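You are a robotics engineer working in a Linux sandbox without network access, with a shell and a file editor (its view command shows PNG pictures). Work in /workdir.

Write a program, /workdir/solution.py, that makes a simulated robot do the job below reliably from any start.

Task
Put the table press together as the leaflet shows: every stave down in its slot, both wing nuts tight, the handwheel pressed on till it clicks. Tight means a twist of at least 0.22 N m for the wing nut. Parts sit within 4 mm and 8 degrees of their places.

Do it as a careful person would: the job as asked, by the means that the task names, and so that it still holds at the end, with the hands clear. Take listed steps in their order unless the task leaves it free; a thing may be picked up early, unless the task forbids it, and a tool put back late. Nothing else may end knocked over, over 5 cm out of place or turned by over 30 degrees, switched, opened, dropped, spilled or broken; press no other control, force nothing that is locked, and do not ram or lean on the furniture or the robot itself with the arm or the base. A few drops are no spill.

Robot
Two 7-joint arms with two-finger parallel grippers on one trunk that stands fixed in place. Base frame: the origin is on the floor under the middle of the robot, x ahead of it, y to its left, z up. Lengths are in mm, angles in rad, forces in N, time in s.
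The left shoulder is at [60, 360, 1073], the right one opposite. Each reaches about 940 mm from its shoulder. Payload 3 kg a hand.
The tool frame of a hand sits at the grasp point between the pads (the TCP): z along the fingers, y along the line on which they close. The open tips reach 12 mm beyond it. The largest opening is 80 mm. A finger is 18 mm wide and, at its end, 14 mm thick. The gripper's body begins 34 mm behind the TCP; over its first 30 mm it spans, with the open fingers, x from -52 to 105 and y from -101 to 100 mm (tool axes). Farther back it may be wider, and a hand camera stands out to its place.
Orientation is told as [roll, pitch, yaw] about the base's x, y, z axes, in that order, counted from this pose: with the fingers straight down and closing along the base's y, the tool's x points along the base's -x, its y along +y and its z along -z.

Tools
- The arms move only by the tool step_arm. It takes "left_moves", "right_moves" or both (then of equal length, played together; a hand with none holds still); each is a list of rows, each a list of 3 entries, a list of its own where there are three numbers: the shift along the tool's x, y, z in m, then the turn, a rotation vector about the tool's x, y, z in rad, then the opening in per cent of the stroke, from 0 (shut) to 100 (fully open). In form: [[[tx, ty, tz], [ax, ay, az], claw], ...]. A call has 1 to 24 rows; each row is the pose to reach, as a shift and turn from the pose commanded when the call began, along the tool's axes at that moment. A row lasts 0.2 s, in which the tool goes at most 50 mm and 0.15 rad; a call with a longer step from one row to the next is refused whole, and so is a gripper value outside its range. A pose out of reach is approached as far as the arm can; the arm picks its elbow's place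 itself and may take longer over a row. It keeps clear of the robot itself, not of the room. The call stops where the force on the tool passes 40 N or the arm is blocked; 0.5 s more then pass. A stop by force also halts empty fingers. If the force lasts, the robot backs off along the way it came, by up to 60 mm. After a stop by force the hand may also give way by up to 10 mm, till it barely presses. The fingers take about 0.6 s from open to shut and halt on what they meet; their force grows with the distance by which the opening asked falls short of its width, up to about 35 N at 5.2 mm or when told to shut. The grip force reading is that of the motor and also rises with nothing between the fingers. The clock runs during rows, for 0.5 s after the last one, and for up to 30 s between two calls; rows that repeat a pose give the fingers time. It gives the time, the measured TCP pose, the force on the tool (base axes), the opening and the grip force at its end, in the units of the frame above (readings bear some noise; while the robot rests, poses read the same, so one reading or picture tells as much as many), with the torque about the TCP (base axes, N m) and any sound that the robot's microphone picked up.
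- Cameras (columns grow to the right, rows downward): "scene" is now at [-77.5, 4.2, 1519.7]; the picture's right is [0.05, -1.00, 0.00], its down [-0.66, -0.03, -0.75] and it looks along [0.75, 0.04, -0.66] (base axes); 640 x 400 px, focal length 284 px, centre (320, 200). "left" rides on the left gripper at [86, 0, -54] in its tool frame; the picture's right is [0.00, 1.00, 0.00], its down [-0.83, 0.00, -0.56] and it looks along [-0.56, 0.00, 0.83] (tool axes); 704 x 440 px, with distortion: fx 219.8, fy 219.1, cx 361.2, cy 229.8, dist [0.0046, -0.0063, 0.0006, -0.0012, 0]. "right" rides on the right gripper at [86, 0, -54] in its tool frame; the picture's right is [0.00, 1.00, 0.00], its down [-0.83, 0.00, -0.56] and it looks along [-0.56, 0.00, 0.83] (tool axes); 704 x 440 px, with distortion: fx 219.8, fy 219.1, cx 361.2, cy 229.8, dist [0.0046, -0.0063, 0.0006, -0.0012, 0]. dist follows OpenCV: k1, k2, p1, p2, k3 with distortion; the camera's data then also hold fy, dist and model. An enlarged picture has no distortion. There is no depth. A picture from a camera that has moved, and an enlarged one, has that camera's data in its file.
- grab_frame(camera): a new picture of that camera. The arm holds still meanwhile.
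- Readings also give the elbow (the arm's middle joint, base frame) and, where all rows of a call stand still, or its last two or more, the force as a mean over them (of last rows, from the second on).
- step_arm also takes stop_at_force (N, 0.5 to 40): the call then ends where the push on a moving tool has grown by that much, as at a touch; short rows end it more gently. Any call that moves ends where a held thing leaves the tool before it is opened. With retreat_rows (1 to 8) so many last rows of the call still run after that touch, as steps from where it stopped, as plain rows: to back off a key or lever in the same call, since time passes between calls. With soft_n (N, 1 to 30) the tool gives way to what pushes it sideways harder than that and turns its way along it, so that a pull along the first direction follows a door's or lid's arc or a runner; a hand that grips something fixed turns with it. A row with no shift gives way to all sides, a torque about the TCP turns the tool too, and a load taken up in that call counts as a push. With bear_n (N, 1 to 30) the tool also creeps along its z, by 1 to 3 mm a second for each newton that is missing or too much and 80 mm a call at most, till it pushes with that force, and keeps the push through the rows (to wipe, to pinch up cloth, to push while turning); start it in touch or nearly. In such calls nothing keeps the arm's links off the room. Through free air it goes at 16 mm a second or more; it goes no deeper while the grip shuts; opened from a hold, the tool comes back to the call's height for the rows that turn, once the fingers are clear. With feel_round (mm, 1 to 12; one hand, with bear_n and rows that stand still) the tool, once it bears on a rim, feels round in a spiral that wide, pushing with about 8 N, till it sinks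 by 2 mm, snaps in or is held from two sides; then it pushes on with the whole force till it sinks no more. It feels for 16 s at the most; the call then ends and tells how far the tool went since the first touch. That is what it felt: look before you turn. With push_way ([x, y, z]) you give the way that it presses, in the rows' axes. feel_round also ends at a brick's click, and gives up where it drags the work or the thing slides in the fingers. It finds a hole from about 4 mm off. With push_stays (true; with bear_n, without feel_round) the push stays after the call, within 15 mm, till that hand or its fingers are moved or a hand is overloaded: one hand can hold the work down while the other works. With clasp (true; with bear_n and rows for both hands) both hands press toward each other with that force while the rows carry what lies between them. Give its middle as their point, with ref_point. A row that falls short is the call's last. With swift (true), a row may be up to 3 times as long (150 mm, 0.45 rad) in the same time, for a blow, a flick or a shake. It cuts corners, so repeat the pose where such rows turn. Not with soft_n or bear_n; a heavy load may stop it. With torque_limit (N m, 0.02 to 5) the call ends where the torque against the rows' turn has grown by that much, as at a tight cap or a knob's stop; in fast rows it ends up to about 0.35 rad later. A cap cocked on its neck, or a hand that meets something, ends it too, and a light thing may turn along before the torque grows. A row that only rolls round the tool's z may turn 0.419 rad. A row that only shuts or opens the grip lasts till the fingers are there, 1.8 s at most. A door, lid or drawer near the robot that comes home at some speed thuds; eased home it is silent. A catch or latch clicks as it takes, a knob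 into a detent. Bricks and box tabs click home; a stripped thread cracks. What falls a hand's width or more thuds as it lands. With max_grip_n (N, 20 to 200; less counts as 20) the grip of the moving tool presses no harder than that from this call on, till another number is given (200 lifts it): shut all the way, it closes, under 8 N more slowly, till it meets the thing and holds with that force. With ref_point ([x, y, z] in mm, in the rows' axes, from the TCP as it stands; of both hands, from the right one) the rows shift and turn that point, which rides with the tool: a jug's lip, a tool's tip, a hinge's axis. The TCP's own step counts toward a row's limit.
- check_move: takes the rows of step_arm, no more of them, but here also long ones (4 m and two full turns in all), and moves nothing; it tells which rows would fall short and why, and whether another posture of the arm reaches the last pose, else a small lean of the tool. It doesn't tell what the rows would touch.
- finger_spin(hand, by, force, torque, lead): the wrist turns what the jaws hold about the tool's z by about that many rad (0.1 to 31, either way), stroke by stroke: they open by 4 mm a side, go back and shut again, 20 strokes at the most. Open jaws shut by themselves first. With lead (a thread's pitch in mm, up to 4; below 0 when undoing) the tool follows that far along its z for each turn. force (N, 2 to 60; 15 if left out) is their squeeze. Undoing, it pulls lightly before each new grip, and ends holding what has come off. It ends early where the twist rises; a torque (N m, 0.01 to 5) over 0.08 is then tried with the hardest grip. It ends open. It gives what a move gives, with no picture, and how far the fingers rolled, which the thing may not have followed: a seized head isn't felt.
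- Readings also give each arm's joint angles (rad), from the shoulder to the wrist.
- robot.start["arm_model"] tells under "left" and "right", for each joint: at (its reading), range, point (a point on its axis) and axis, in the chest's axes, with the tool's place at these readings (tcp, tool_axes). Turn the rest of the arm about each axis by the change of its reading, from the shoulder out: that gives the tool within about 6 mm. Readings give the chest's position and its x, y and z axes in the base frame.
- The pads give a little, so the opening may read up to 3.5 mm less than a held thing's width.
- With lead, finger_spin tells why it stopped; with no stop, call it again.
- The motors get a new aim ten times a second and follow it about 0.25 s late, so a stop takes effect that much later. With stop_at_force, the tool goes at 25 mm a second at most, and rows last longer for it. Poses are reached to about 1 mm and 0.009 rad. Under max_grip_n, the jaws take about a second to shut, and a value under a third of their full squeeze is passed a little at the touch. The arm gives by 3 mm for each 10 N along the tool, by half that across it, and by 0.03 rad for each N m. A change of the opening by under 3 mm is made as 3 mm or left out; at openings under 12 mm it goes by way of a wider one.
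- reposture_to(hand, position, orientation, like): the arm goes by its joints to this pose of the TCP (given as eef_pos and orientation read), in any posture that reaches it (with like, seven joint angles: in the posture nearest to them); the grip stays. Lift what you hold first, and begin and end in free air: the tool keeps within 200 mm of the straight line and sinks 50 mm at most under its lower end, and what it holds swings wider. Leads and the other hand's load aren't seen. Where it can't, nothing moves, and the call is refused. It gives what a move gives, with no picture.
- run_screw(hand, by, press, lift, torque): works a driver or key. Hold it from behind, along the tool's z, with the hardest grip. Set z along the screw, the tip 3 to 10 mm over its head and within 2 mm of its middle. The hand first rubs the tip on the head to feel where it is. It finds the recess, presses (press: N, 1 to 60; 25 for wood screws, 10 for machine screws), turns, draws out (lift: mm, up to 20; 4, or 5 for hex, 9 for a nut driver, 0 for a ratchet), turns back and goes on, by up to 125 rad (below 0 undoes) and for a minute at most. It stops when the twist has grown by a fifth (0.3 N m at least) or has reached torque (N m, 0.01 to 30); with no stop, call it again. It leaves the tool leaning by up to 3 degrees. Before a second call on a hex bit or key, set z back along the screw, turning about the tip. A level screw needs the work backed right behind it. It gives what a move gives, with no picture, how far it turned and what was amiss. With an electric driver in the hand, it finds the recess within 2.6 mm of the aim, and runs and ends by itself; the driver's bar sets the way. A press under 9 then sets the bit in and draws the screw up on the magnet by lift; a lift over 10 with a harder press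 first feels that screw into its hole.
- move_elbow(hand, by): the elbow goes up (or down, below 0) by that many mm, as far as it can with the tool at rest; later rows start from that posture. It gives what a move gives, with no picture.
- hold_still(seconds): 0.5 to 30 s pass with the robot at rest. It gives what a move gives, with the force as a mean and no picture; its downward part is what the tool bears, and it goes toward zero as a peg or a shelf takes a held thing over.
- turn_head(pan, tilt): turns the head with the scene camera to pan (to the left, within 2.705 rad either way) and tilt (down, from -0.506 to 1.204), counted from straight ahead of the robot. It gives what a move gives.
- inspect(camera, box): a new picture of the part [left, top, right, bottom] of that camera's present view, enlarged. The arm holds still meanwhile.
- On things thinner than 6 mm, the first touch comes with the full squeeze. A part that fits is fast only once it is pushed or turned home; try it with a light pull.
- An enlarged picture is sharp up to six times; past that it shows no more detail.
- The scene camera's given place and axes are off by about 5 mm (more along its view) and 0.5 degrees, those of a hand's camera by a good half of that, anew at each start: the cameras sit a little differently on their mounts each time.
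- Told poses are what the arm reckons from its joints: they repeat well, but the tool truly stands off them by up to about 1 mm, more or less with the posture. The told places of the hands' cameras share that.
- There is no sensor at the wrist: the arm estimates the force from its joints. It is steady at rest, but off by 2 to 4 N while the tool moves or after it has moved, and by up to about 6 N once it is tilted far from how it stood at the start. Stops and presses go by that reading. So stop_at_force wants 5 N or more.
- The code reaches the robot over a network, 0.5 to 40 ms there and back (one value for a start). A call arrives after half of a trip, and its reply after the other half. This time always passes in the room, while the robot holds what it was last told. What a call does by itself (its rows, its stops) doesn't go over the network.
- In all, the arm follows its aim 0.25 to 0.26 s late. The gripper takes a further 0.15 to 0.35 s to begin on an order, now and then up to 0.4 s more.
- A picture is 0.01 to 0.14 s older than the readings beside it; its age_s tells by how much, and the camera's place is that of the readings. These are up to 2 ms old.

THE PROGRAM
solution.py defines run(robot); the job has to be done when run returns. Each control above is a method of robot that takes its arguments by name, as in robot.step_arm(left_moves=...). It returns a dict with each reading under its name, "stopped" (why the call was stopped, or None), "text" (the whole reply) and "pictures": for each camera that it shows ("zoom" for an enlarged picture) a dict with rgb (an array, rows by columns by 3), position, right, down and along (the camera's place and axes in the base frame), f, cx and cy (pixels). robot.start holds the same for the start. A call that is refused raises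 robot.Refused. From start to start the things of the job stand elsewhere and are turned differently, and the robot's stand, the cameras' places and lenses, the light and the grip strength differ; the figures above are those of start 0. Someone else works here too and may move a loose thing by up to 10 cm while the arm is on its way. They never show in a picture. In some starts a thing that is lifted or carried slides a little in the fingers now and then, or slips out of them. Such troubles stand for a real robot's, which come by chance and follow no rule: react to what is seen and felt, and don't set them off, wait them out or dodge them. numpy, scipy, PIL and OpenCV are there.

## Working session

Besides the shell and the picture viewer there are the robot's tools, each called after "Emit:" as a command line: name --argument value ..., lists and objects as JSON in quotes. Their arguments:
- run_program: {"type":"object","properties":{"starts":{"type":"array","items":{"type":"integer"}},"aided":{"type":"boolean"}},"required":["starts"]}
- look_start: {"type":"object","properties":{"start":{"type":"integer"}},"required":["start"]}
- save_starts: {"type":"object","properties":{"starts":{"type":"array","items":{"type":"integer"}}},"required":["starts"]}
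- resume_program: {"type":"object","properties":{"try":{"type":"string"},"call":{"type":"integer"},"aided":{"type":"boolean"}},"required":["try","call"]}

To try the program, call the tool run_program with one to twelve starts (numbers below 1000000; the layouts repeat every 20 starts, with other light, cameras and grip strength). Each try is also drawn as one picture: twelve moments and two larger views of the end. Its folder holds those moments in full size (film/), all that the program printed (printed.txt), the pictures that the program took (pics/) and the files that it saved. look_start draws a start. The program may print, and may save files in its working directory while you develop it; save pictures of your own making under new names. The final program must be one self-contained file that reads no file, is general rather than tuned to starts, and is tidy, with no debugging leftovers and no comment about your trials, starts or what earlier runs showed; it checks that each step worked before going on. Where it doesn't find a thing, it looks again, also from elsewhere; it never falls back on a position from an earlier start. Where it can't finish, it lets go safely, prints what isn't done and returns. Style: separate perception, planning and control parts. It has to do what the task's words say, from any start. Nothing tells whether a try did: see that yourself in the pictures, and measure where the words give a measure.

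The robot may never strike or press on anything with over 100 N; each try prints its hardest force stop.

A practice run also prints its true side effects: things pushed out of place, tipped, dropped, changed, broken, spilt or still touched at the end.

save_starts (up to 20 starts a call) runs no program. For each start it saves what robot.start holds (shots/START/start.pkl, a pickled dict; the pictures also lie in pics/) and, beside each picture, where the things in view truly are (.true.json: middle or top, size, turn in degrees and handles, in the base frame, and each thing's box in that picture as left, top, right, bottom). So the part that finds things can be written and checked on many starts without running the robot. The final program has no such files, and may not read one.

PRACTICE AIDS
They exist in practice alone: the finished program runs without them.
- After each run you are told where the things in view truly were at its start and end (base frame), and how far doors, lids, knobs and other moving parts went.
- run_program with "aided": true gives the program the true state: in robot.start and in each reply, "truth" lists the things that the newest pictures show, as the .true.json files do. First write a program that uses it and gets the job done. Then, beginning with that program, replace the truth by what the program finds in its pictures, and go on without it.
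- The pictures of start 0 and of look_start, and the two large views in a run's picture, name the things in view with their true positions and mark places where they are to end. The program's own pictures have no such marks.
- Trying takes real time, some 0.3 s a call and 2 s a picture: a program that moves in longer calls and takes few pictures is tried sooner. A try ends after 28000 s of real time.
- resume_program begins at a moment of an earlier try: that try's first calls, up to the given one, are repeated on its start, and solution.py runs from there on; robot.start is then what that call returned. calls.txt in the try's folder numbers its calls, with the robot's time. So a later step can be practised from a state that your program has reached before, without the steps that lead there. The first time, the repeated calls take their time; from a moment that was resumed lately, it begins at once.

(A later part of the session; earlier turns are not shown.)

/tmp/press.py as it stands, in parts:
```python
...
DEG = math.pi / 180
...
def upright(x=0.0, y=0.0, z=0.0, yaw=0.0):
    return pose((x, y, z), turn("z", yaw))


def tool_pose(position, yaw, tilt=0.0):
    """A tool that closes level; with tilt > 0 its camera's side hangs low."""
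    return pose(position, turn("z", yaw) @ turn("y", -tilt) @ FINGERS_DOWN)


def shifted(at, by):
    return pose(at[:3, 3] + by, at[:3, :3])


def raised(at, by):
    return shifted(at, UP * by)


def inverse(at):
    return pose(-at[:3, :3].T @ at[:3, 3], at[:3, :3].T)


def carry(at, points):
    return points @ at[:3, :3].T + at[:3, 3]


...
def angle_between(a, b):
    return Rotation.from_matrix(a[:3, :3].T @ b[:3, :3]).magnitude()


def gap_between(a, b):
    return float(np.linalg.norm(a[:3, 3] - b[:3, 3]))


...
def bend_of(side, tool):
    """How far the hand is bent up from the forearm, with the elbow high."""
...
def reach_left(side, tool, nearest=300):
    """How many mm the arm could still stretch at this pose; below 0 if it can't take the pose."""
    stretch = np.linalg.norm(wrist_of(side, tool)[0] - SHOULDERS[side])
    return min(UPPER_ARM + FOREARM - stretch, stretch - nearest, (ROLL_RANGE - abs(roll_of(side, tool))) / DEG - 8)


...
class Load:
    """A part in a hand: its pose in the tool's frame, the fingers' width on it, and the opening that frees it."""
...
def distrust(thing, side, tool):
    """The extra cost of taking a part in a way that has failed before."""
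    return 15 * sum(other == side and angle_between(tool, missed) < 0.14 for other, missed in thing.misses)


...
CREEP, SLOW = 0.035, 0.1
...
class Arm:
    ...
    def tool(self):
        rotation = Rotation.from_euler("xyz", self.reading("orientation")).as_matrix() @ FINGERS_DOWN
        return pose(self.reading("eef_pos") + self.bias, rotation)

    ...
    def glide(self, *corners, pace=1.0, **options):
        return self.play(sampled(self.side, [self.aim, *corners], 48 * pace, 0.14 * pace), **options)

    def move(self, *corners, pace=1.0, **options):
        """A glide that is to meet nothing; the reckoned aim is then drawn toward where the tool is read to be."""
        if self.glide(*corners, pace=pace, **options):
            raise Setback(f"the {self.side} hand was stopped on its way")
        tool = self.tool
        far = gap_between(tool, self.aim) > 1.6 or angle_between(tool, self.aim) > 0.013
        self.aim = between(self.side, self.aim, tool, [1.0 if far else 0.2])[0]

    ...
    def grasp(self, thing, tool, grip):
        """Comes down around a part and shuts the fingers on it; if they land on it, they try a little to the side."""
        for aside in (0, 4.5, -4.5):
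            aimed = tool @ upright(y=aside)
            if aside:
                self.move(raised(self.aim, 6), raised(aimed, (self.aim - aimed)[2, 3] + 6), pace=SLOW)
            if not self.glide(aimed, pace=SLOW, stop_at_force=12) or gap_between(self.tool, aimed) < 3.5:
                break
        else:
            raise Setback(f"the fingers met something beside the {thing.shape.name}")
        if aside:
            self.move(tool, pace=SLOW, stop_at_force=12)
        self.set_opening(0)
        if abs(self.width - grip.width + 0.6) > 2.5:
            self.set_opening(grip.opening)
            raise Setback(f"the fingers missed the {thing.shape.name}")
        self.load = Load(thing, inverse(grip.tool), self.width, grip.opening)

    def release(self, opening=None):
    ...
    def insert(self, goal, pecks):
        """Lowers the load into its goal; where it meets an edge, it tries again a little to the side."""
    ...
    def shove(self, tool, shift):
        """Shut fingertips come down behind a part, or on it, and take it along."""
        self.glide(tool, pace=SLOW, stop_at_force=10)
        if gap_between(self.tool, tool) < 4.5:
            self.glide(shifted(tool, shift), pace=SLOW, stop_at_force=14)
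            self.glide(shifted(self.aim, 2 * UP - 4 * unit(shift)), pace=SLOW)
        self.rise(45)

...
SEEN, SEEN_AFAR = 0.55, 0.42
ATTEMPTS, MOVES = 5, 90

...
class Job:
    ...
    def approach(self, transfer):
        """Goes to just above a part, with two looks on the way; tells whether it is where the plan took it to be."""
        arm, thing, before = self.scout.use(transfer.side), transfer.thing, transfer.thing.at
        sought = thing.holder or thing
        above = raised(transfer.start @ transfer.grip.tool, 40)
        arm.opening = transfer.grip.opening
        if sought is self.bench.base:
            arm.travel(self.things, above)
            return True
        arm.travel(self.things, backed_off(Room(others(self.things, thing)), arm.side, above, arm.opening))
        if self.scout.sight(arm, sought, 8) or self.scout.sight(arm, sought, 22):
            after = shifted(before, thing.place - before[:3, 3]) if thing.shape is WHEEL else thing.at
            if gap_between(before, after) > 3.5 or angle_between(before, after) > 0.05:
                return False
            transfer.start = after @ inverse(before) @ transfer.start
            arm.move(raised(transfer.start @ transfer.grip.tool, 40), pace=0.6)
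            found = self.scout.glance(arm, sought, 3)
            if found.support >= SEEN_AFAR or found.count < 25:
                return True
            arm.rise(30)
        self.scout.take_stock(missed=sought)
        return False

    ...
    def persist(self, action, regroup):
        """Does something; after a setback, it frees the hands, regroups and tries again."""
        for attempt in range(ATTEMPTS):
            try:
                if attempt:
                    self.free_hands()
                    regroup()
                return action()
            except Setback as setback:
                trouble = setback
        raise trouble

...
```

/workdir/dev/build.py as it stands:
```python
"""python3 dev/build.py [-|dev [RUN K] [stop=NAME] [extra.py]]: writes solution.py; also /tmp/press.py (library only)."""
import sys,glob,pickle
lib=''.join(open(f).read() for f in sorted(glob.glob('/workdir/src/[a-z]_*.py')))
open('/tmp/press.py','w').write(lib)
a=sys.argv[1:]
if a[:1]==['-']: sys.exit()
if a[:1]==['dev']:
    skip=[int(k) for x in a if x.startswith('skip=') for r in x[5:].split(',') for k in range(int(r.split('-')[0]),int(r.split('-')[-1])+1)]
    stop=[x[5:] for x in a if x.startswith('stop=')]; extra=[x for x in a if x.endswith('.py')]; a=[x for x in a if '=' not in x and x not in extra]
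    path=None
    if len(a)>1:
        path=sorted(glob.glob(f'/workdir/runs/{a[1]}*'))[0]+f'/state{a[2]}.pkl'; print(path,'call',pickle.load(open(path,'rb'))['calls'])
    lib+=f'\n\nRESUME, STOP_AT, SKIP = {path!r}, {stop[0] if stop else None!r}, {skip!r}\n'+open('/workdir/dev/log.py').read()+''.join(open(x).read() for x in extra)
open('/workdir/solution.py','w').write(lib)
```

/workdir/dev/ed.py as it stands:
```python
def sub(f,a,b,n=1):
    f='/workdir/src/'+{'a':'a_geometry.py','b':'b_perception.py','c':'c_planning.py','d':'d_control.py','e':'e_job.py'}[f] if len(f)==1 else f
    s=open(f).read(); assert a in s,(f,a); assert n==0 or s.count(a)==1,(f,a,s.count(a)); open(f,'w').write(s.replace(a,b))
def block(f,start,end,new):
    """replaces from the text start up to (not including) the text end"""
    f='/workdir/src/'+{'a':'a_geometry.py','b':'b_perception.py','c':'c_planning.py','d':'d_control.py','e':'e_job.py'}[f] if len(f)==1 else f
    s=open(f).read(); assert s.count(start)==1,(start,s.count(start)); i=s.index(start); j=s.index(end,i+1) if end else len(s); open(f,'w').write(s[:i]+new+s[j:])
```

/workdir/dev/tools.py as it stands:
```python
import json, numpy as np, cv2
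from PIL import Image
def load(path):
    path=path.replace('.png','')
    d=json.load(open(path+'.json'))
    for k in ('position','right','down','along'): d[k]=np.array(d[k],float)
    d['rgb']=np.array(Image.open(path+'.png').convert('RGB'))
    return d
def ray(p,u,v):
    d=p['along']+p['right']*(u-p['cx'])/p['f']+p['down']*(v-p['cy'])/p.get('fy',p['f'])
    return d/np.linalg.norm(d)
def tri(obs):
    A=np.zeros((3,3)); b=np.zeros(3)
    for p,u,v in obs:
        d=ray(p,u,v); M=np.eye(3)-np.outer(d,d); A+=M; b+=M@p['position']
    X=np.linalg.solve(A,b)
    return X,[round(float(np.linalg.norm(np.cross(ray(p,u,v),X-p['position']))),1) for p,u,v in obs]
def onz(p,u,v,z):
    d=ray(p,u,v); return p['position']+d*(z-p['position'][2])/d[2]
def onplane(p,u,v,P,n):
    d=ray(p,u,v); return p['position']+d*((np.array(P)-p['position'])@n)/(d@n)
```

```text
...........................................................................................................................................................................................................................................................................................................................................................................................................................................................................................................................................................................................................................................................................................................................................................................................................................................................................................................................................................................................................................................................................................................................................................................................................................................................................................................................................................................................................................................................................................................................................................................................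........................................................................................................................................................................................................................................................................................................................................................................................................................................................................................................................................................................................................................................................................................................................................................................................................................................................................................................................................................................................................

start 129: the program ran to its end; ended at 1144 s after 685 calls; force stops 0; side effects: none; picture: runs/040_start129/film.png
truly, at the start (base frame, mm): strainer plate middle [712.0, 477.0, 754.0], turned -178.0 degrees; hoop middle [919.0, 365.0, 755.0], turned 172.0 degrees; press head middle [905.0, -369.0, 797.0], turned 108.0 degrees; stave middle [611.0, 292.0, 798.0], turned -69.0 degrees; stave middle [627.0, 249.0, 798.0], turned -69.0 degrees; stave middle [644.0, 206.0, 798.0], turned -69.0 degrees; stave middle [660.0, 163.0, 798.0], turned -69.0 degrees; stave middle [654.0, 309.0, 798.0], turned -69.0 degrees; stave middle [670.0, 266.0, 798.0], turned -69.0 degrees; stave middle [687.0, 223.0, 798.0], turned -69.0 degrees; stave middle [703.0, 180.0, 798.0], turned -69.0 degrees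; stave middle [697.0, 325.0, 798.0], turned -69.0 degrees; stave middle [713.0, 282.0, 798.0], turned -69.0 degrees; stave middle [730.0, 239.0, 798.0], turned -69.0 degrees; stave middle [746.0, 196.0, 798.0], turned -69.0 degrees; washer middle [664.0, -268.0, 762.0], turned -119.0 degrees
truly, at the end (base frame, mm): strainer plate middle [790.0, 50.0, 797.0], turned 152.0 degrees; hoop middle [791.0, 51.0, 876.0], turned 112.0 degrees; press head middle [790.0, 50.0, 955.0], turned 90.0 degrees; stave middle [790.0, 112.0, 825.0], turned -90.0 degrees; stave middle [790.0, -12.0, 825.0], turned -90.0 degrees; stave middle [821.0, -4.0, 825.0], turned -59.0 degrees; stave middle [844.0, 19.0, 825.0], turned -30.0 degrees; stave middle [728.0, 50.0, 825.0], turned 180.0 degrees; stave middle [736.0, 18.0, 825.0], turned -150.0 degrees; stave middle [822.0, 104.0, 825.0], turned -120.0 degrees; stave middle [844.0, 81.0, 825.0], turned -150.0 degrees; stave middle [736.0, 81.0, 825.0], turned -30.0 degrees; stave middle [759.0, 104.0, 825.0], turned -60.0 degrees; stave middle [759.0, -4.0, 825.0], turned -120.0 degrees; stave middle [853.0, 50.0, 825.0], turned 180.0 degrees; washer middle [790.0, 153.0, 942.0], turned 179.0 degrees
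................................................................................................................................................................................................................................................................................................................................................................................................................................................................................................................................................................................................................................................................................................................................................................................................................................................................................................................................................................................................................................................................................................................................................................................................................................................................................................................................................................................................................................................................................................................................................................................................................................................................................................................................................................................................................................................................................................................................................................................................................................................................................................................................................................................................................................................................................................................................................................................................................................................................................................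...................................................................................................

start 130: the program ran to its end; ended at 1155 s after 722 calls; force stops 0; side effects: none; picture: runs/040_start130/film.png
truly, at the start (base frame, mm): strainer plate middle [672.0, 542.0, 754.0], turned 178.0 degrees; hoop middle [832.0, 285.0, 755.0], turned 67.0 degrees; press head middle [878.0, -238.0, 797.0], turned -107.0 degrees; stave middle [595.0, 385.0, 798.0], turned -89.0 degrees; stave middle [596.0, 339.0, 798.0], turned -89.0 degrees; stave middle [597.0, 293.0, 798.0], turned -89.0 degrees; stave middle [597.0, 247.0, 798.0], turned -89.0 degrees; stave middle [641.0, 386.0, 798.0], turned -89.0 degrees; stave middle [642.0, 340.0, 798.0], turned -89.0 degrees; stave middle [643.0, 294.0, 798.0], turned -89.0 degrees; stave middle [643.0, 248.0, 798.0], turned -89.0 degrees; stave middle [687.0, 387.0, 798.0], turned -89.0 degrees; stave middle [688.0, 341.0, 798.0], turned -89.0 degrees; stave middle [689.0, 295.0, 798.0], turned -89.0 degrees; stave middle [689.0, 249.0, 798.0], turned -89.0 degrees; washer middle [659.0, -215.0, 762.0], turned -106.0 degrees
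truly, at the end (base frame, mm): strainer plate middle [790.0, 50.0, 797.0], turned 133.0 degrees; hoop middle [790.0, 51.0, 876.0], turned 97.0 degrees; press head middle [790.0, 51.0, 955.0], turned -90.0 degrees; stave middle [728.0, 50.0, 825.0], turned 180.0 degrees; stave middle [790.0, 113.0, 825.0], turned -90.0 degrees; stave middle [790.0, -12.0, 825.0], turned -90.0 degrees; stave middle [821.0, 104.0, 825.0], turned -120.0 degrees; stave middle [736.0, 18.0, 825.0], turned -150.0 degrees; stave middle [736.0, 81.0, 825.0], turned -30.0 degrees; stave middle [821.0, -4.0, 825.0], turned -60.0 degrees; stave middle [844.0, 81.0, 825.0], turned -150.0 degrees; stave middle [759.0, -4.0, 825.0], turned 60.0 degrees; stave middle [759.0, 104.0, 825.0], turned 120.0 degrees; stave middle [844.0, 19.0, 825.0], turned 150.0 degrees; stave middle [853.0, 50.0, 825.0], turned 180.0 degrees; washer middle [790.0, 153.0, 942.0], turned 179.0 degrees
.........................................................................................................................................................................................................................................................................................................................................................................................................................................................................................................................................................................................................................................................................................................................................................................................................................................................................................................................................................................................................................................................................................................................................................................................................................................................................................................................................................................................................................................................................................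..........................................................................................................................................................................................................................................................................................................................................................................................................................................................................................................................................................................................................................................................................................................................................................................................................................................................................................................................................................................................................................................................................................................

start 135: the program ran to its end; ended at 1065 s after 655 calls; force stops 0; side effects: none; picture: runs/040_start135/film.png
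truly, at the start (base frame, mm): strainer plate middle [688.0, 507.0, 754.0], turned -101.0 degrees; hoop middle [884.0, 303.0, 755.0], turned -124.0 degrees; press head middle [898.0, -148.0, 797.0], turned -95.0 degrees; stave middle [618.0, 393.0, 798.0], turned -94.0 degrees; stave middle [615.0, 348.0, 798.0], turned -94.0 degrees; stave middle [611.0, 302.0, 798.0], turned -94.0 degrees; stave middle [608.0, 256.0, 798.0], turned -94.0 degrees; stave middle [664.0, 390.0, 798.0], turned -94.0 degrees; stave middle [661.0, 344.0, 798.0], turned -94.0 degrees; stave middle [657.0, 298.0, 798.0], turned -94.0 degrees; stave middle [654.0, 253.0, 798.0], turned -94.0 degrees; stave middle [710.0, 387.0, 798.0], turned -94.0 degrees; stave middle [706.0, 341.0, 798.0], turned -94.0 degrees; stave middle [703.0, 295.0, 798.0], turned -94.0 degrees; stave middle [700.0, 249.0, 798.0], turned -94.0 degrees; washer middle [641.0, -140.0, 762.0], turned -75.0 degrees
truly, at the end (base frame, mm): strainer plate middle [789.0, 100.0, 797.0], turned -101.0 degrees; hoop middle [790.0, 100.0, 876.0], turned -95.0 degrees; press head middle [790.0, 100.0, 955.0], turned -90.0 degrees; stave middle [727.0, 100.0, 825.0], turned -180.0 degrees; stave middle [790.0, 163.0, 825.0], turned -90.0 degrees; stave middle [790.0, 38.0, 825.0], turned -90.0 degrees; stave middle [821.0, 46.0, 825.0], turned -60.0 degrees; stave middle [736.0, 69.0, 825.0], turned -150.0 degrees; stave middle [736.0, 132.0, 825.0], turned -30.0 degrees; stave middle [821.0, 154.0, 825.0], turned -120.0 degrees; stave middle [844.0, 131.0, 825.0], turned -150.0 degrees; stave middle [759.0, 46.0, 825.0], turned 60.0 degrees; stave middle [759.0, 154.0, 825.0], turned 120.0 degrees; stave middle [844.0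, 69.0, 825.0], turned 150.0 degrees; stave middle [853.0, 100.0, 825.0], turned 180.0 degrees; washer middle [790.0, 202.0, 942.0], turned -46.0 degrees
......................................................................................................................................................................................................................................................................................................................................................................................................................................................................................................................................................................................................................................................................................................................................................................................................................................................................................................................................................................................................................................................................................................................................................................................................................................................................................................................................................................................................................................................................................................................................................................................................................................................................................................................................................................................................................................................................................................................................................................................................................................................................................................................................................................................................................................................................................................................................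.............................................................................................................................................................................................................................................................
```

```bash
cd /workdir; for s in runs/040_start*; do echo == $s; grep -E "SETBACK|Not done|Stopped|snap|SHORT|end clock|STOP|LEANT|feel_length" $s/printed.txt | cut -c1-200 | head -40; done
```

```text
== runs/040_start121
[365]   feel_length [-0.   0.  -0.2]
[665] STOP stopped in row 12 (left hand): the force on the tool changed by as muc snap F [ 1.  -0.9 -1.3] p [ 789.1   50.8 1020.7] w 25.5
[672] end clock=1085.0 real=1752 cpu=254 {'match': 81, 'find': 40, 'route': 5, 'plan': 89, 'posture': 4}
== runs/040_start122
[604] STOP stopped in row 2 (right hand): the held thing left the tool; the comma  F [ 0.3  1.  -1.1] p [790.7 -53.8 962.5] w 23.1
[631] STOP stopped in row 14 (left hand): the force on the tool changed by as muc snap F [ 1.6 -0.3  1.2] p [ 790.4   49.7 1026.6] w 25.2
[638] end clock=1039.8 real=1853 cpu=280 {'match': 83, 'find': 41, 'route': 5, 'plan': 113, 'posture': 4}
== runs/040_start123
[444] SETBACK the washer sits badly in the fingers
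[661] STOP stopped in row 3 (right hand): the held thing left the tool; the comma  F [-1.1  0.8  1. ] p [ 789.3 -103.   961.7] w 23.4
[684] STOP stopped in row 13 (right hand): the force on the tool changed by as mu snap F [4.  2.1 0.7] p [ 790.2    0.4 1024.8] w 25.3
[691] end clock=1130.5 real=2031 cpu=330 {'match': 101, 'find': 42, 'route': 6, 'plan': 141, 'fallen': 18, 'posture': 2}
== runs/040_start124
[226] SHORT row 2 (row 2: joint 6 at its end (1 is at the shoulder); short by 32.0 mm and 0.0 rad)
[226] SETBACK the left hand was stopped on its way
[237] SHORT row 2 (row 2: joint 6 at its end (1 is at the shoulder); short by 5.0 mm and 0.052 rad)
[237] SETBACK the left hand was stopped on its way
[252] SHORT row 7 (row 7: joint 6 at its end (1 is at the shoulder); short by 4.0 mm and 0.0 rad)
[254] SHORT row 3 (row 3: joint 6 at its end (1 is at the shoulder); short by 6.0 mm and 0.0 rad)
[256] SHORT row 3 (row 3: joint 6 at its end (1 is at the shoulder); short by 5.0 mm and 0.0 rad)
[256] SETBACK the fingers met something beside the stave
[271] SHORT row 9 (row 9: joint 6 at its end (1 is at the shoulder); short by 6.0 mm and 0.0 rad)
[287]   feel_length [ 0.  -0.  -1.4]
[318]   feel_length [0.  0.  0.3]
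[345]   feel_length [ 0.  -0.  -1.6]
[365] SETBACK the stave doesn't go in
[376]   feel_length [ 0.  -0.  -0.8]
[450]   feel_length [-0.   0.  -0.1]
[917] STOP stopped in row 11 (left hand): the force on the tool changed by as muc snap F [ 2.6  0.6 -2.8] p [ 790.3  100.4 1026.1] w 25.1
[924] end clock=1513.4 real=2763 cpu=544 {'match': 107, 'find': 64, 'route': 5, 'plan': 327, 'posture': 2}
== runs/040_start125
[92]   feel_length [-0.  -0.   1.7]
[159]   feel_length [-0.   0.   1.2]
[313]   feel_length [ 0.   0.  -0.4]
[858] STOP stopped in row 17 (right hand): the force on the tool changed by as mu snap F [-1.4 -1.2  2.1] p [ 841.3    0.7 1021.7] w 25.2
[865] end clock=1386.6 real=2443 cpu=415 {'match': 88, 'find': 41, 'route': 5, 'plan': 236, 'posture': 3}
== runs/040_start126
[171] STOP stopped in row 4 (right hand): the held thing left the tool; the comma  F [-2.1 -1.2  1.3] p [719.7  53.8 917.9] w 0.0
[171] SETBACK the stave slipped out of the fingers
[368]   feel_length [0.  0.  8.2]
[460]   feel_length [ 0.   0.  -0.5]
[495]   feel_length [-0. -0. -1.]
[526]   feel_length [ 0.  -0.  -0.2]
[554] SHORT row 12 (row 12: the arm is stretched; short by 18.0 mm and 0.0 rad)
[554] SETBACK reposture_to was refused (it found no way there; nothing moved)
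[555] SHORT row 2 (row 2: the arm is stretched; short by 8.0 mm and 0.0 rad)
[556] SHORT row 1 (row 1: the arm is stretched; short by 8.0 mm and 0.0 rad)
[730] STOP stopped in row 3 (left hand): the held thing left the tool; the comman  F [-0.4 -2.  -1.2] p [788.9   3.3 962. ] w 23.4
[818] STOP stopped in row 15 (right hand): the force on the tool changed by as mu snap F [ 0.2 -1.2  1.1] p [ 789.9  -99.6 1022.8] w 25.2
[825] end clock=1351.4 real=2316 cpu=401 {'match': 122, 'find': 41, 'route': 7, 'plan': 184, 'fallen': 46, 'posture': 2}
== runs/040_start127
[135]   feel_length [0.  0.  3.6]
[166]   feel_length [-0.  0. -0.]
[359]   feel_length [ 0.   0.  -0.4]
[383] STOP stopped in row 10 (left hand): the held thing left the tool; the comma thud F [-0.4 -1.1  0.4] p [ 731.5   35.7 1009.8] w 0.0
[383] SETBACK the stave slipped out of the fingers
[476] STOP stopped in row 5 (left hand): the force on the tool passed its limit a  F [ 0.  -1.6 -0.1] p [648.3  79.  761.5] w 0.0
[521] STOP stopped in row 3 (left hand): the force on the tool passed its limit a  F [-0.6 -1.6  0.6] p [697.1  83.6 799.3] w 8.3
[521] SETBACK the left hand was stopped on its way
[711] STOP stopped in row 1 (left hand): the force on the tool passed its limit a  F [-0.9 -1.   2.3] p [604.9  43.1 753.3] w 24.1
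[713] STOP stopped in row 1 (left hand): the force on the tool passed its limit a  F [-0.2 -1.4 -0.2] p [581.7  76.3 752.6] w 37.7
[760]   feel_length [0.  0.  0.2]
[1066] STOP stopped in row 16 (left hand): the force on the tool changed by as muc snap F [ 0.7 -0.7  1.5] p [ 789.9   50.3 1022. ] w 25.3
[1073] end clock=1877.9 real=3034 cpu=642 {'match': 260, 'find': 46, 'route': 9, 'plan': 236, 'fallen': 201, 'posture': 3}
== runs/040_start128
[144]   feel_length [ 0.  -0.   1.2]
[379]   feel_length [-0.   0.  -0.2]
[566] STOP stopped in row 3 (right hand): the held thing left the tool; the comma  F [0.6 1.4 1. ] p [ 743.  -463.3  795. ] w 0.0
[566] SETBACK the wing nut slipped out of the fingers
[680] STOP stopped in row 14 (right hand): the force on the tool changed by as mu snap F [ 1.3  4.6 -0.3] p [ 789.4  -49.  1022.3] w 25.1
[687] end clock=1141.8 real=2119 cpu=394 {'match': 108, 'find': 42, 'route': 5, 'plan': 141, 'posture': 3, 'fallen': 83}
== runs/040_start129
[598] STOP stopped in row 3 (right hand): the held thing left the tool; the comma  F [ 0.8 -1.2 -0.4] p [790.  -54.  963.2] w 23.4
[616] STOP stopped in row 4 (left hand): the held thing left the tool; the comman thud F [ 0.9 -0.3 -1.9] p [693.8 -80.9 944.4] w 0.0
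[616] SETBACK the handwheel slipped out of the fingers
[677] STOP stopped in row 11 (left hand): the force on the tool changed by as muc snap F [-0.3 -0.8 -1.8] p [ 790.2   50.1 1025.1] w 25.2
[685] end clock=1144.2 real=2062 cpu=345 {'match': 111, 'find': 42, 'route': 5, 'plan': 143, 'posture': 4, 'fallen': 35}
== runs/040_start130
[161]   feel_length [ 0.  -0.  -0.2]
[282]   feel_length [0.  0.  0.3]
[363]   feel_length [-0.   0.  -2.4]
[381] STOP stopped in row 4 (left hand): the held thing left the tool; the comman  F [-0.6  0.5  1.9] p [594.4 385.5 939.1] w 0.0
[381] SETBACK the stave slipped out of the fingers
[677] STOP stopped in row 4 (right hand): the held thing left the tool; the comma  F [0.  1.4 0.8] p [790.3 -54.4 963.2] w 23.4
[715] STOP stopped in row 15 (left hand): the force on the tool changed by as muc snap F [0.9 2.6 1.5] p [ 791.1   49.9 1022. ] w 25.5
[722] end clock=1155.2 real=2000 cpu=317 {'match': 108, 'find': 40, 'route': 5, 'plan': 117, 'fallen': 29, 'posture': 3}
== runs/040_start135
[111]   feel_length [-0. -0. -1.]
[281]   feel_length [-0.  -0.   0.3]
[648] STOP stopped in row 15 (left hand): the force on the tool changed by as muc snap F [-1.5  1.3  0.3] p [ 790.3   99.  1021.6] w 25.2
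[655] end clock=1065.1 real=1817 cpu=269 {'match': 82, 'find': 41, 'route': 4, 'plan': 105, 'posture': 3}
```

```bash
cd /workdir; awk -F'[][]' '$2>=383 && $2<=765' runs/040_start127/printed.txt | grep -v -E "reposture|see (rack|board|hoop|handwheel|press head)" | cut -c1-210
```

```text
[383] STOP stopped in row 10 (left hand): the held thing left the tool; the comma thud F [-0.4 -1.1  0.4] p [ 731.5   35.7 1009.8] w 0.0
[383] SETBACK the stave slipped out of the fingers
[407]   fallen stave [740.8 161.  744.1]r[-89.7  -5.3 132.1] s=0.73 n=222 views=4 56s 
[420]   fallen stave [741.2 160.7 744.5]r[ 90.    0.  -48.2] s=0.89 n=242 views=4 38s 
[420] === 11 the stave at -150 degrees clock=697.3 real=1646
[420] plan left stave at [741.2 160.7] h-18 tilt 85 lean 0 cost 16 DRAG w0 [716.2 117.4 744.5]r[ 90.    0.  -48.2] 37s
[424]   see stave d[ 1.  -0.2  0. ]r[ 0.  -0.4 -0. ] s=0.80 n=54
[426]   see stave d[-1.5 -0.5 -0.2]r[0.  1.1 0. ] s=0.76 n=56
[452]   fallen stave [718.6 121.7 744.9]r[ 89.8   6.9 -52. ] s=0.70 n=242 views=4 47s 
[468]   fallen stave [719.3 121.3 744.5]r[ 90.    0.  -52.1] s=0.89 n=232 views=4 30s 
[468] === 11 the stave at -150 degrees clock=808.2 real=1829
[468] plan left stave at [719.3 121.3] h85 tilt 90 lean 0 cost 4 DRAG w0 [694.3 164.6 744.5]r[ 90.    0.  -52.1] 59s
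[472]   see stave d[ 0.2 -0.2 -0.3]r[-0.  -0.3 -0. ] s=0.91 n=63
[474]   see stave d[-0.1 -0.1  0.2]r[ 0. -0. -0.] s=0.83 n=63
[476] STOP stopped in row 5 (left hand): the force on the tool passed its limit a  F [ 0.  -1.6 -0.1] p [648.3  79.  761.5] w 0.0
[500]   fallen stave [716.8 127.5 744.1]r[-89.9  -1.4 127.7] s=0.81 n=252 views=4 32s 
[516]   fallen stave [716.6 127.5 744. ]r[-90.   -1.2 127.8] s=0.89 n=242 views=4 34s 
[516] === 11 the stave at -150 degrees clock=914.3 real=2020
[516] plan left stave at [716.6 127.5] h41 tilt 79 lean 0 cost 28 DRAG w0 [673.3 152.5 744. ]r[-90.   -1.2 127.8] 19s
[520]   see stave d[-0.9 -0.  -0.3]r[-0.   0.2 -0. ] s=0.84 n=56
[521] STOP stopped in row 3 (left hand): the force on the tool passed its limit a  F [-0.6 -1.6  0.6] p [697.1  83.6 799.3] w 8.3
[521] SETBACK the left hand was stopped on its way
[544]   fallen stave [717.4 127.2 743.1]r[-89.7  -2.5 127.4] s=0.81 n=252 views=4 18s 
[560]   fallen stave [716.6 127.2 743.6]r[-89.4  -1.5 127.2] s=0.88 n=241 views=4 11s 
[560] === 11 the stave at -150 degrees clock=1012.9 real=2119
[560] plan left stave at [716.6 127.2] h40 tilt 78 lean 0 cost 27 DRAG w0 [673.3 152.2 743.6]r[-89.4  -1.5 127.2] 12s
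[564]   see stave d[-0.8 -0.4 -0.7]r[ 0. -0. -0.] s=0.85 n=56
[566]   see stave d[-0.4  0.5 -0.4]r[-0.   1.1 -0. ] s=0.66 n=52
[590]   fallen stave [716.6 127.4 744.4]r[-89.7  -1.5 127.5] s=0.84 n=252 views=4 17s 
[606]   fallen stave [716.7 127.5 743.5]r[-89.7  -0.6 127.5] s=0.88 n=242 views=4 10s 
[606] === 11 the stave at -150 degrees clock=1108.8 real=2211
[606] plan left stave at [716.7 127.5] h-18 tilt 84 lean 0 cost 16 DRAG w0 [691.7  84.2 743.5]r[-89.7  -0.6 127.5] 8s
[610]   see stave d[-1.2 -0.1 -0.2]r[-0.   0.5 -0. ] s=0.82 n=53
[612]   see stave d[ 1.3  0.4 -0.1]r[-0.  -0.8  0. ] s=0.76 n=53
[638]   fallen stave [694.   86.7 744.5]r[ 90.    0.  -60.6] s=0.71 n=244 views=4 11s 
[654]   fallen stave [694.4  86.4 743.9]r[-89.8  -0.1 119.3] s=0.87 n=228 views=4 9s 
[654] === 11 the stave at -150 degrees clock=1198.2 real=2304
[654] plan left stave at [694.4  86.4] h-6 tilt 82 lean 0 cost 11 DRAG w0 [669.4  43.1 743.9]r[-89.8  -0.1 119.3] 16s
[658]   see stave d[-0.8 -0.  -0.3]r[-0.   0.1 -0. ] s=0.77 n=52
[660]   see stave d[-0.3  0.3  0.1]r[-0.   0.6  0. ] s=0.72 n=52
[670]   find handwheel [656.9  -8.7 739.9]r[ 0.   0.  14.7] s=0.70 n=136
[686]   fallen stave [589.5  40.6 744.5]r[90.   0.  96.5] s=0.76 n=243 views=4 17s 
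[702]   fallen stave [589.8  40.5 744.5]r[90.   0.  96.5] s=0.88 n=250 views=4 11s 
[702] === 11 the stave at -150 degrees clock=1302.4 real=2428
[702] plan left stave at [689.1  51.7] h88 tilt 90 lean 0 cost 28 DRAG w25 [669.1  86.3 744.5]r[-90.    0.   96.5] 3s
[707]   see stave d[ 0.2 -0.   1.5]r[0. 0. 0.] s=0.96 n=29
[709]   see stave d[-0.3  0.   0. ]r[-0. -0.  0.] s=0.99 n=23
[711] STOP stopped in row 1 (left hand): the force on the tool passed its limit a  F [-0.9 -1.   2.3] p [604.9  43.1 753.3] w 24.1
[711]   shut w= 24.1 F [-0.9 -1.   2.3]
[713] STOP stopped in row 1 (left hand): the force on the tool passed its limit a  F [-0.2 -1.4 -0.2] p [581.7  76.3 752.6] w 37.7
[715] === 11 the stave at -150 degrees clock=1335.6 real=2455
[715] plan left stave at [669.2  85.7] h88 tilt 63 lean 0 cost 18 RELAY w25 [681.3 341.4 747.6]r[  0.   -0.1 179.8] 2s
[718]   see stave d[ 2.3  0.2 -1.7]r[-0.  -0.8  0. ] s=0.94 n=48
[720]   see stave d[-0.2  0.3 -0.3]r[-0.  -0.3 -0. ] s=0.92 n=41
[722]   shut w= 23.9 F [ 0.3 -1.5  0.9]
[727]   held stave d[-1.3  1.4  0.1]r[ 0.2  0.8 -0.3] s=0.95 n=28 
[730]   held stave d[-0.2 -0.1 -0.3]r[-0.3  0.1 -0. ] s=0.82 n=28 
[733]   sink True [ 0.9 -0.1 -0.2]
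[739]   see stave d[0.7 0.  0.8]r[ 0.1 -0.1 -0. ] s=0.96 n=40
[739] === 11 the stave at -150 degrees clock=1365.2 real=2496
[739] plan left stave at [681.3 341.4] h77 tilt 0 lean 0 cost 8 0s
[746]   shut w= 8.5 F [ 0.3 -0.5  0.3]
[751]   held stave d[ -0.    0.1 -12.5]r[-0.1 -0.  -0. ] s=0.89 n=50 
[754]   held stave d[0.  0.1 0.1]r[ 0. -0.  0.] s=0.93 n=50 
[757]   held stave d[-0.   0.1 -0. ]r[ 0.1  0.  -0. ] s=0.98 n=50 
[757]   see base d[0.2 0.1 0. ]r[-0. -0. -0.] s=0.82 n=125
[757]   see base d[0.2 0.1 0. ]r[-0. -0. -0.] s=0.82 n=125
[759]   sink True [-3.  -2.2 17.8]
[760]   feel_length [0.  0.  0.2]
[763]   sink True [-0.2  0.  -0.1]
```

```bash
cd /workdir; awk -F'[][]' '$2>=210 && $2<=380' runs/040_start124/printed.txt | grep -v -E "see (rack|board|hoop|handwheel|press head)" | cut -c1-260; echo; awk -F'[][]' '$2>=535 && $2<=600' runs/040_start126/printed.txt | grep -v -E "see (rack|board|handwheel|press head)" | cut -c1-300; echo;  awk -F'[][]' '$2>=425 && $2<=500' runs/040_start123/printed.txt | grep -v -E "see (rack|handwheel|press head)" | cut -c1-200
```

```text
[210]   held stave d[ 0.  -0.3  0.2]r[-0.  0.  0.] s=0.97 n=51 
[213]   held stave d[0.  0.7 0.3]r[0.1 0.  0. ] s=0.80 n=34 
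[213]   see base d[ 0.3 -0.2  0.4]r[-0.  0. -0.] s=0.93 n=185
[213]   see base d[ 0.3 -0.2  0.4]r[-0.  0. -0.] s=0.93 n=185
[216]   sink True [ 0.4 -0.9 -0.6]
[223]   see stave d[ 0.4  0.1 -1. ]r[ 0.1 -0.2 -0.2] s=0.95 n=37
[223] === 6 the stave at -90 degrees clock=356.6 real=736
[223] plan left stave at [610.9 386.6] h77 tilt 50 lean 9 cost 38 119s
[226] SHORT row 2 (row 2: joint 6 at its end (1 is at the shoulder); short by 32.0 mm and 0.0 rad)
[226] SETBACK the left hand was stopped on its way
[233] === 6 the stave at -90 degrees clock=393.5 real=882
[233] plan left stave at [610.9 386.6] h77 tilt 50 lean 9 cost 38 102s
[233]   reposture left [-0.4 -0.6  0.1  2.5  0.1  1.2 -0.4] -> [-0.2  0.   0.1  2.   0.   1.2 -0.1] 
[237] SHORT row 2 (row 2: joint 6 at its end (1 is at the shoulder); short by 5.0 mm and 0.052 rad)
[237] SETBACK the left hand was stopped on its way
[245] === 6 the stave at -90 degrees clock=431.1 real=1010
[245] plan left stave at [610.9 386.6] h77 tilt 40 lean 27 cost 42 126s
[245]   reposture left [-0.7 -0.6  0.4  2.5  0.2  1.2 -0.5] -> [-0.2  0.   0.1  2.  -0.   1.2 -0.1] 
[252] SHORT row 7 (row 7: joint 6 at its end (1 is at the shoulder); short by 4.0 mm and 0.0 rad)
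[254] SHORT row 3 (row 3: joint 6 at its end (1 is at the shoulder); short by 6.0 mm and 0.0 rad)
[256] SHORT row 3 (row 3: joint 6 at its end (1 is at the shoulder); short by 5.0 mm and 0.0 rad)
[256] SETBACK the fingers met something beside the stave
[263] === 6 the stave at -90 degrees clock=481.6 real=1183
[263] plan left stave at [611.8 387.9] h85 tilt 40 lean 27 cost 44 110s
[263]   reposture left [ 0.7 -0.9 -0.8  2.4 -0.6  1.4  0.3] -> [-0.   0.  -0.1  2.   0.   1.2 -0.1] 
[271] SHORT row 9 (row 9: joint 6 at its end (1 is at the shoulder); short by 6.0 mm and 0.0 rad)
[272]   shut w= 8.4 F [ 2.2  0.1 -0.7]
[277]   held stave d[-0.  -0.2  0.1]r[-0.1  0.   0. ] s=0.69 n=47 
[280]   held stave d[-0.   0.1 -0.1]r[ 0. -0.  0.] s=0.70 n=47 
[280]   see base d[1.1 0.5 0.3]r[-0.   0.   0.1] s=0.86 n=165
[280]   see base d[1.2 0.5 0.3]r[-0.   0.   0.1] s=0.86 n=165
[283]   sink True [1.4 1.  6.5]
[286]   sink True [0.2 2.2 6.4]
[287]   feel_length [ 0.  -0.  -1.4]
[290]   sink True [-0.1  0.5  7.7]
[294]   sink True [-0.3  0.6  5.4]
[298]   sink True [-0.4 -0.7  8.1]
[302]   sink True [-0.5  0.8  6.5]
[308]   held stave d[-0.1 -0.1 -0.1]r[-0.1 -0.   0. ] s=0.71 n=46 
[311]   held stave d[-0.   0.4 -0.1]r[ 0.2  0.  -0. ] s=0.85 n=46 
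[311]   see base d[1.1 0.3 0.2]r[-0.   0.1  0.1] s=0.89 n=167
[311]   see base d[1.2 0.3 0.2]r[-0.   0.   0.1] s=0.89 n=167
[314]   sink True [0.7 0.3 7.4]
[317]   sink True [-0.2  1.8  4.9]
[318]   feel_length [0.  0.  0.3]
[321]   sink True [-0.7  0.7  5.4]
[325]   sink True [-0.2  0.8  5.9]
[329]   sink True [-0.6  0.9  6.1]
[333]   sink True [-0.2 -0.9  8.2]
[339]   held stave d[ 0.   0.1 -4.3]r[ 0.1  0.  -0. ] s=0.82 n=42 
[342]   held stave d[-0.  -0.3 -0.1]r[-0.1  0.   0. ] s=0.69 n=42 
[342]   see base d[1.4 0.3 0.1]r[-0.   0.   0.1] s=0.88 n=167
[342]   see base d[1.5 0.4 0.2]r[-0.   0.   0.1] s=0.88 n=167
[344]   sink True [1.1 3.3 6.6]
[345]   feel_length [ 0.  -0.  -1.6]
[348]   sink True [ 0.  -2.8  3.5]
[352]   sink True [0.8 3.1 5. ]
[356]   sink True [-4.2  0.6  5. ]
[360]   sink True [ 3.1 -1.1  5.1]
[364]   sink True [0.1 0.2 4. ]
[365] SETBACK the stave doesn't go in
[370]   held stave d[-0.   0.2  0.2]r[0.1 0.  0. ] s=0.73 n=38 
[373]   held stave d[-0.1 -0.7 -0.1]r[-0.2  0.   0. ] s=0.67 n=38 
[375]   sink True [ 0.8  3.1 17.8]
[376]   feel_length [ 0.  -0.  -0.8]
[379]   sink True [ 0.  -0.4 -1.1]

[539]   see stave d[ 0.3 -0.6 -0.8]r[-0.3 -0.3 -0. ] s=0.96 n=41
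[539] === 13 the hoop clock=916.3 real=1928
[539] plan left hoop at [873.5  54.7] h33 tilt 15 lean 0 cost 16 2s
[541]   reposture left [-0.3 -0.6  0.   2.5  0.   1.2 -0.3] -> [-0.2  0.   0.   2.   0.   1.2 -0.1] 
[546]   see hoop d[ 0.1  0.1 -0.2]r[0. 0. 0.] s=0.85 n=122
[548]   see hoop d[ 0.3 -0.3  0.1]r[ 0. -0.  0.] s=0.88 n=110
[550]   shut w= 5.9 F [-0.3 -0.1  2.5]
[554] SHORT row 12 (row 12: the arm is stretched; short by 18.0 mm and 0.0 rad)
[554] SETBACK reposture_to was refused (it found no way there; nothing moved)
[555] SHORT row 2 (row 2: the arm is stretched; short by 8.0 mm and 0.0 rad)
[556] SHORT row 1 (row 1: the arm is stretched; short by 8.0 mm and 0.0 rad)
[559]   held hoop d[ 2.9  1.1 -3. ]r[ 1.8 -0.3  0. ] s=0.79 n=107 
[562]   sink True [ 91.9 286.8 -35.3]
[570]   see hoop d[-1.5 -0.7 -0.3]r[ 0.1  0.  -0. ] s=0.73 n=130
[570] === 13 the hoop clock=963.7 real=1979
[570] plan left hoop at [818.6 190.4] h32 tilt 0 lean 0 cost 11 2s
[570]   reposture left [-0.3 -0.6  0.   2.5  0.   1.2 -0.3] -> [-0.2  0.   0.   2.  -0.   1.2 -0.1] 
[574]   see hoop d[-2.2 -1.4 -0.7]r[0.1 0.  0. ] s=0.92 n=129
[576]   see hoop d[ 0.2 -0.   0.1]r[ 0. -0. -0.] s=0.91 n=118
[578]   shut w= 5.9 F [1.5 0.2 2.6]
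[583]   held hoop d[ 1.3  0.6 -0.8]r[ 1.1 -0.   0. ] s=0.78 n=95 
[586]   held hoop d[-0.5  0.1  0.3]r[ 0.1 -0.  -0. ] s=0.81 n=96 
[586]   see base d[ 0.1 -0.5  0.2]r[ 0. -0. -0.] s=0.66 n=167
[586]   see base d[ 0.2 -0.6  0.1]r[ 0. -0. -0.] s=0.66 n=166
[589]   sink True [ 1.4 -0.3  0.5]
[595]   see hoop d[-0.  -1.   0.3]r[ 0.2  0.  -0. ] s=0.89 n=129
[595] === 14 the press head clock=997.8 real=2014
[595] plan right press head at [ 882.4 -357.6] h88 tilt 15 lean 0 cost 6 0s
[597]   reposture right [-0.3 -0.6  0.   2.5  0.   1.2 -0.3] -> [-0.2  0.   0.   2.   0.   1.2 -0.1] 

[426]   sink True [ 0.6  1.  -0.5]
[432] === 15 the left washer clock=705.2 real=1607
[432] plan right washer at [ 599.6 -359.7] h9 tilt 30 lean 0 cost 27 3s
[435]   see board d[ 1.3  0.2 -0.2]r[ 0.1 -0.   0. ] s=0.84 n=420
[437]   see board d[ 0.8 -0.   0.2]r[-0. -0. -0.] s=0.81 n=409
[439]   shut w= 25.1 F [0.1 1.  1.7]
[444]   held washer d[ 1.2 -0.1 -0.4]r[-0.8  5.5  0. ] s=0.88 n=52 
[444] SETBACK the washer sits badly in the fingers
[449]   held washer d[-0.2  0.   0.3]r[-0.3 -1.9  0. ] s=0.77 n=52 
[452]   sink True [   6.  -230.9 -154.3]
[460]   see board d[-1.8 -1.8  0.1]r[-0.  -0.   0.2] s=0.77 n=356
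[460]   reposture right [ 0.2 -0.6 -0.4  2.5 -0.2  1.3 -0.1] -> [-0.1  0.  -0.1  2.   0.   1.2 -0.1] 
[473]   fallen washer [ 793.6 -231.9  740. ]r[  0.   0. 120.] s=0.68 n=264 views=4 30s 
[473]   reposture right [-0.4 -0.6  0.1  2.5  0.1  1.2 -0.3] -> [-0.2  0.   0.1  2.  -0.   1.2 -0.1] 
[486]   fallen washer [ 793.6 -232.   740. ]r[-0.  0.  0.] s=0.68 n=262 views=4 19s 
[486] === 15 the left washer clock=788.3 real=1733
[486] plan right washer at [ 793.6 -232. ] h15 tilt 25 lean 0 cost 38 2s
[486]   reposture right [-0.5 -0.6  0.2  2.5  0.1  1.2 -0.4] -> [-0.2  0.   0.1  2.   0.   1.2 -0.1] 
[490]   see washer d[-0.3  0.1  0. ]r[ 0. -0.  0.] s=0.81 n=65
[492]   see washer d[ 0.5  0.1 -0.4]r[-0.  0. -0.] s=0.88 n=65
[494]   shut w= 23.0 F [-0.9  0.9  1.2]
[499]   held washer d[ 0.9 -0.1  0.1]r[ 0.1 -0.3 -0. ] s=0.89 n=49 
```

```bash
cd /workdir; cp -r src /tmp/src_040; python3 - <<'E'
import sys; sys.path.insert(0,'dev')
from ed import *
sub('d','''        self.load = Load(thing, inverse(grip.tool), self.width, grip.opening)
''','''        short = carry(inverse(self.tool), tool[:3, 3]) * (1, 0, 1)
        self.load = Load(thing, shifted(inverse(grip.tool), short), self.width, grip.opening)
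''')
sub('c','''    return 15 * sum(other == side and angle_between(tool, missed) < 0.14 for other, missed in thing.misses)
''','''    return 15 * sum(other == side and np.abs(np.diag(tool[:3, :3].T @ missed[:3, :3])).min() > 0.99
                    for other, missed in thing.misses)
''')
sub('e','''            arm.move(raised(transfer.start @ transfer.grip.tool, 40), pace=0.6)
            found''','''            arm.move(raised(transfer.start @ transfer.grip.tool, 40), pace=SLOW, stop_at_force=14)
            found''')
sub('e','ATTEMPTS, MOVES = 5, 90','ATTEMPTS, SETBACKS, MOVES = 5, 8, 90')
sub('e','''        for attempt in range(ATTEMPTS):
            try:''','''        for attempt in range(SETBACKS):
            try:''')
sub('d','''        self.glide(tool, pace=SLOW, stop_at_force=10)
        if gap_between(self.tool, tool) < 4.5:
            self.glide(shifted(tool, shift), pace=SLOW, stop_at_force=14)''','''        self.glide(tool, pace=CREEP, stop_at_force=10)
        if gap_between(self.tool, tool) < 4.5:
            self.glide(shifted(tool, shift), pace=CREEP, stop_at_force=14)''')
E
python3 dev/build.py -; cat dev/viz.py | head -40; python3 - <<'E'
import sys; sys.path.insert(0,'/workdir/dev')
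from viz import *
for tilt,h in ((50,77),(40,77),(40,85),(35,77)):
  for yaw in (4,184):
    for sg in (1,-1):
        t=upright(610.9,386.6,748,(yaw+90)*DEG)@tool_pose((0,0,h),0,sg*tilt*DEG)
        t=tool_pose((610.9,386.6,748+h),(yaw-90)*DEG,sg*tilt*DEG)
        print(tilt,h,yaw,sg,t[:3,2].round(2),[round(bend_of('left',raised(t,k))/DEG) for k in (0,40,115)],round(reach_left('left',t)))
E
grep -n "falls short" runs/040_start124/printed.txt | cut -c1-400; sed -n 224,227p runs/040_start124/calls.txt
```

```text
import sys; sys.path.insert(0,'/tmp'); sys.path.insert(0,'/workdir/dev')
from press import *
from tools import load
from PIL import Image
import time
np.set_printoptions(precision=2,suppress=True,linewidth=170)
def overlay(view,pairs,rot=True):
    im=np.clip(view.image,0,255).astype('u1').copy()
    for thing,at in pairs:
        p,w=view.edges_of(thing,at)
        if len(p)==0: continue
        u=view.project(p); al=unit(view.project(p+w)-u)
        off,st=view.nearest_edges(u,al,3)
        for q,o,s in zip(u,off,st):
            cv2.circle(im,(int(q[0]*16),int(q[1]*16)),18,(0,255,0) if s>1 and abs(o)<1.2 else (0,128,255),-1,cv2.LINE_AA,4)
    return im[::-1,::-1] if rot else im
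def sheet(ims,out='/tmp/a.png',cols=2,s=1):
    ims=[cv2.resize(i,None,fx=s,fy=s,interpolation=cv2.INTER_AREA) for i in ims]
    h=max(i.shape[0] for i in ims); w=max(i.shape[1] for i in ims)
    W=np.zeros((h*((len(ims)+cols-1)//cols),w*cols,3),'u1')
    for k,i in enumerate(ims): W[k//cols*h:k//cols*h+i.shape[0],k%cols*w:k%cols*w+i.shape[1]]=i
    Image.fromarray(W).save(out)
def show(at): return f"{at[:3,3]} r{np.degrees(Rotation.from_matrix(at[:3,:3]).as_euler('xyz'))}"
import pickle,glob
SHAPES={s.name:s for s in (BASE,STAVE,RACK,PLATE,HOOP,HEAD,BOARD,WASHER,NUT,WHEEL,LEAFLET)}
def state(run,k):
    d=pickle.load(open(f'/workdir/runs/{run}/state{k}.pkl','rb'))
    T=[Thing(SHAPES[n],at) for n,at,_ in d['things']]
    for t,(_,_,h) in zip(T,d['things']): t.holder=None if h is None else T[h]
    return d,T
def pic(run,k): return load(glob.glob(f'/workdir/runs/{run}*/pics/{k:03d}_*.png')[0])
def crop(im,view,p,half=60,s=4):
    u=view.project(p).round().astype(int); im=np.pad(im,((half,half),(half,half),(0,0)))
    return cv2.resize(im[u[1]:u[1]+2*half,u[0]:u[0]+2*half][::-1,::-1],None,fx=s,fy=s,interpolation=cv2.INTER_CUBIC)
def picfile(run,call):
    """the picture of the first inspect at or after this call"""
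    d=f'/workdir/runs/{run}'; calls=[int(l.split()[0]) for l in open(d+'/calls.txt') if 'inspect' in l]
    files=sorted(glob.glob(d+'/pics/*_zoom.png'),key=lambda f:int(f.split('/')[-1].split('_')[0])); calls=calls[-len(files):]
    return next(f for c,f in zip(calls,files) if c>=call)
def picat(run,call): return load(picfile(run,call))
50 77 4 1 [ 0.05 -0.76 -0.64] [-28, -30, -34] 101
50 77 4 -1 [-0.05  0.76 -0.64] [-30, -32, -36] 122
50 77 184 1 [-0.05  0.76 -0.64] [-30, -32, -36] 10
50 77 184 -1 [ 0.05 -0.76 -0.64] [-28, -30, -34] 31
40 77 4 1 [ 0.04 -0.64 -0.77] [-28, -31, -37] 101
40 77 4 -1 [-0.04  0.64 -0.77] [-30, -33, -39] 122
40 77 184 1 [-0.04  0.64 -0.77] [-30, -33, -39] 10
40 77 184 -1 [ 0.04 -0.64 -0.77] [-28, -31, -37] 31
40 85 4 1 [ 0.04 -0.64 -0.77] [-29, -32, -38] 101
40 85 4 -1 [-0.04  0.64 -0.77] [-31, -34, -39] 122
40 85 184 1 [-0.04  0.64 -0.77] [-31, -34, -39] 10
40 85 184 -1 [ 0.04 -0.64 -0.77] [-29, -32, -38] 31
35 77 4 1 [ 0.04 -0.57 -0.82] [-28, -32, -38] 102
35 77 4 -1 [-0.04  0.57 -0.82] [-30, -34, -40] 122
35 77 184 1 [-0.04  0.57 -0.82] [-30, -34, -40] 10
35 77 184 -1 [ 0.04 -0.57 -0.82] [-28, -32, -38] 30
224 382.1 s check_move
225 386.7 s step_arm
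226 388.7 s step_arm
227 389.6 s step_arm
```

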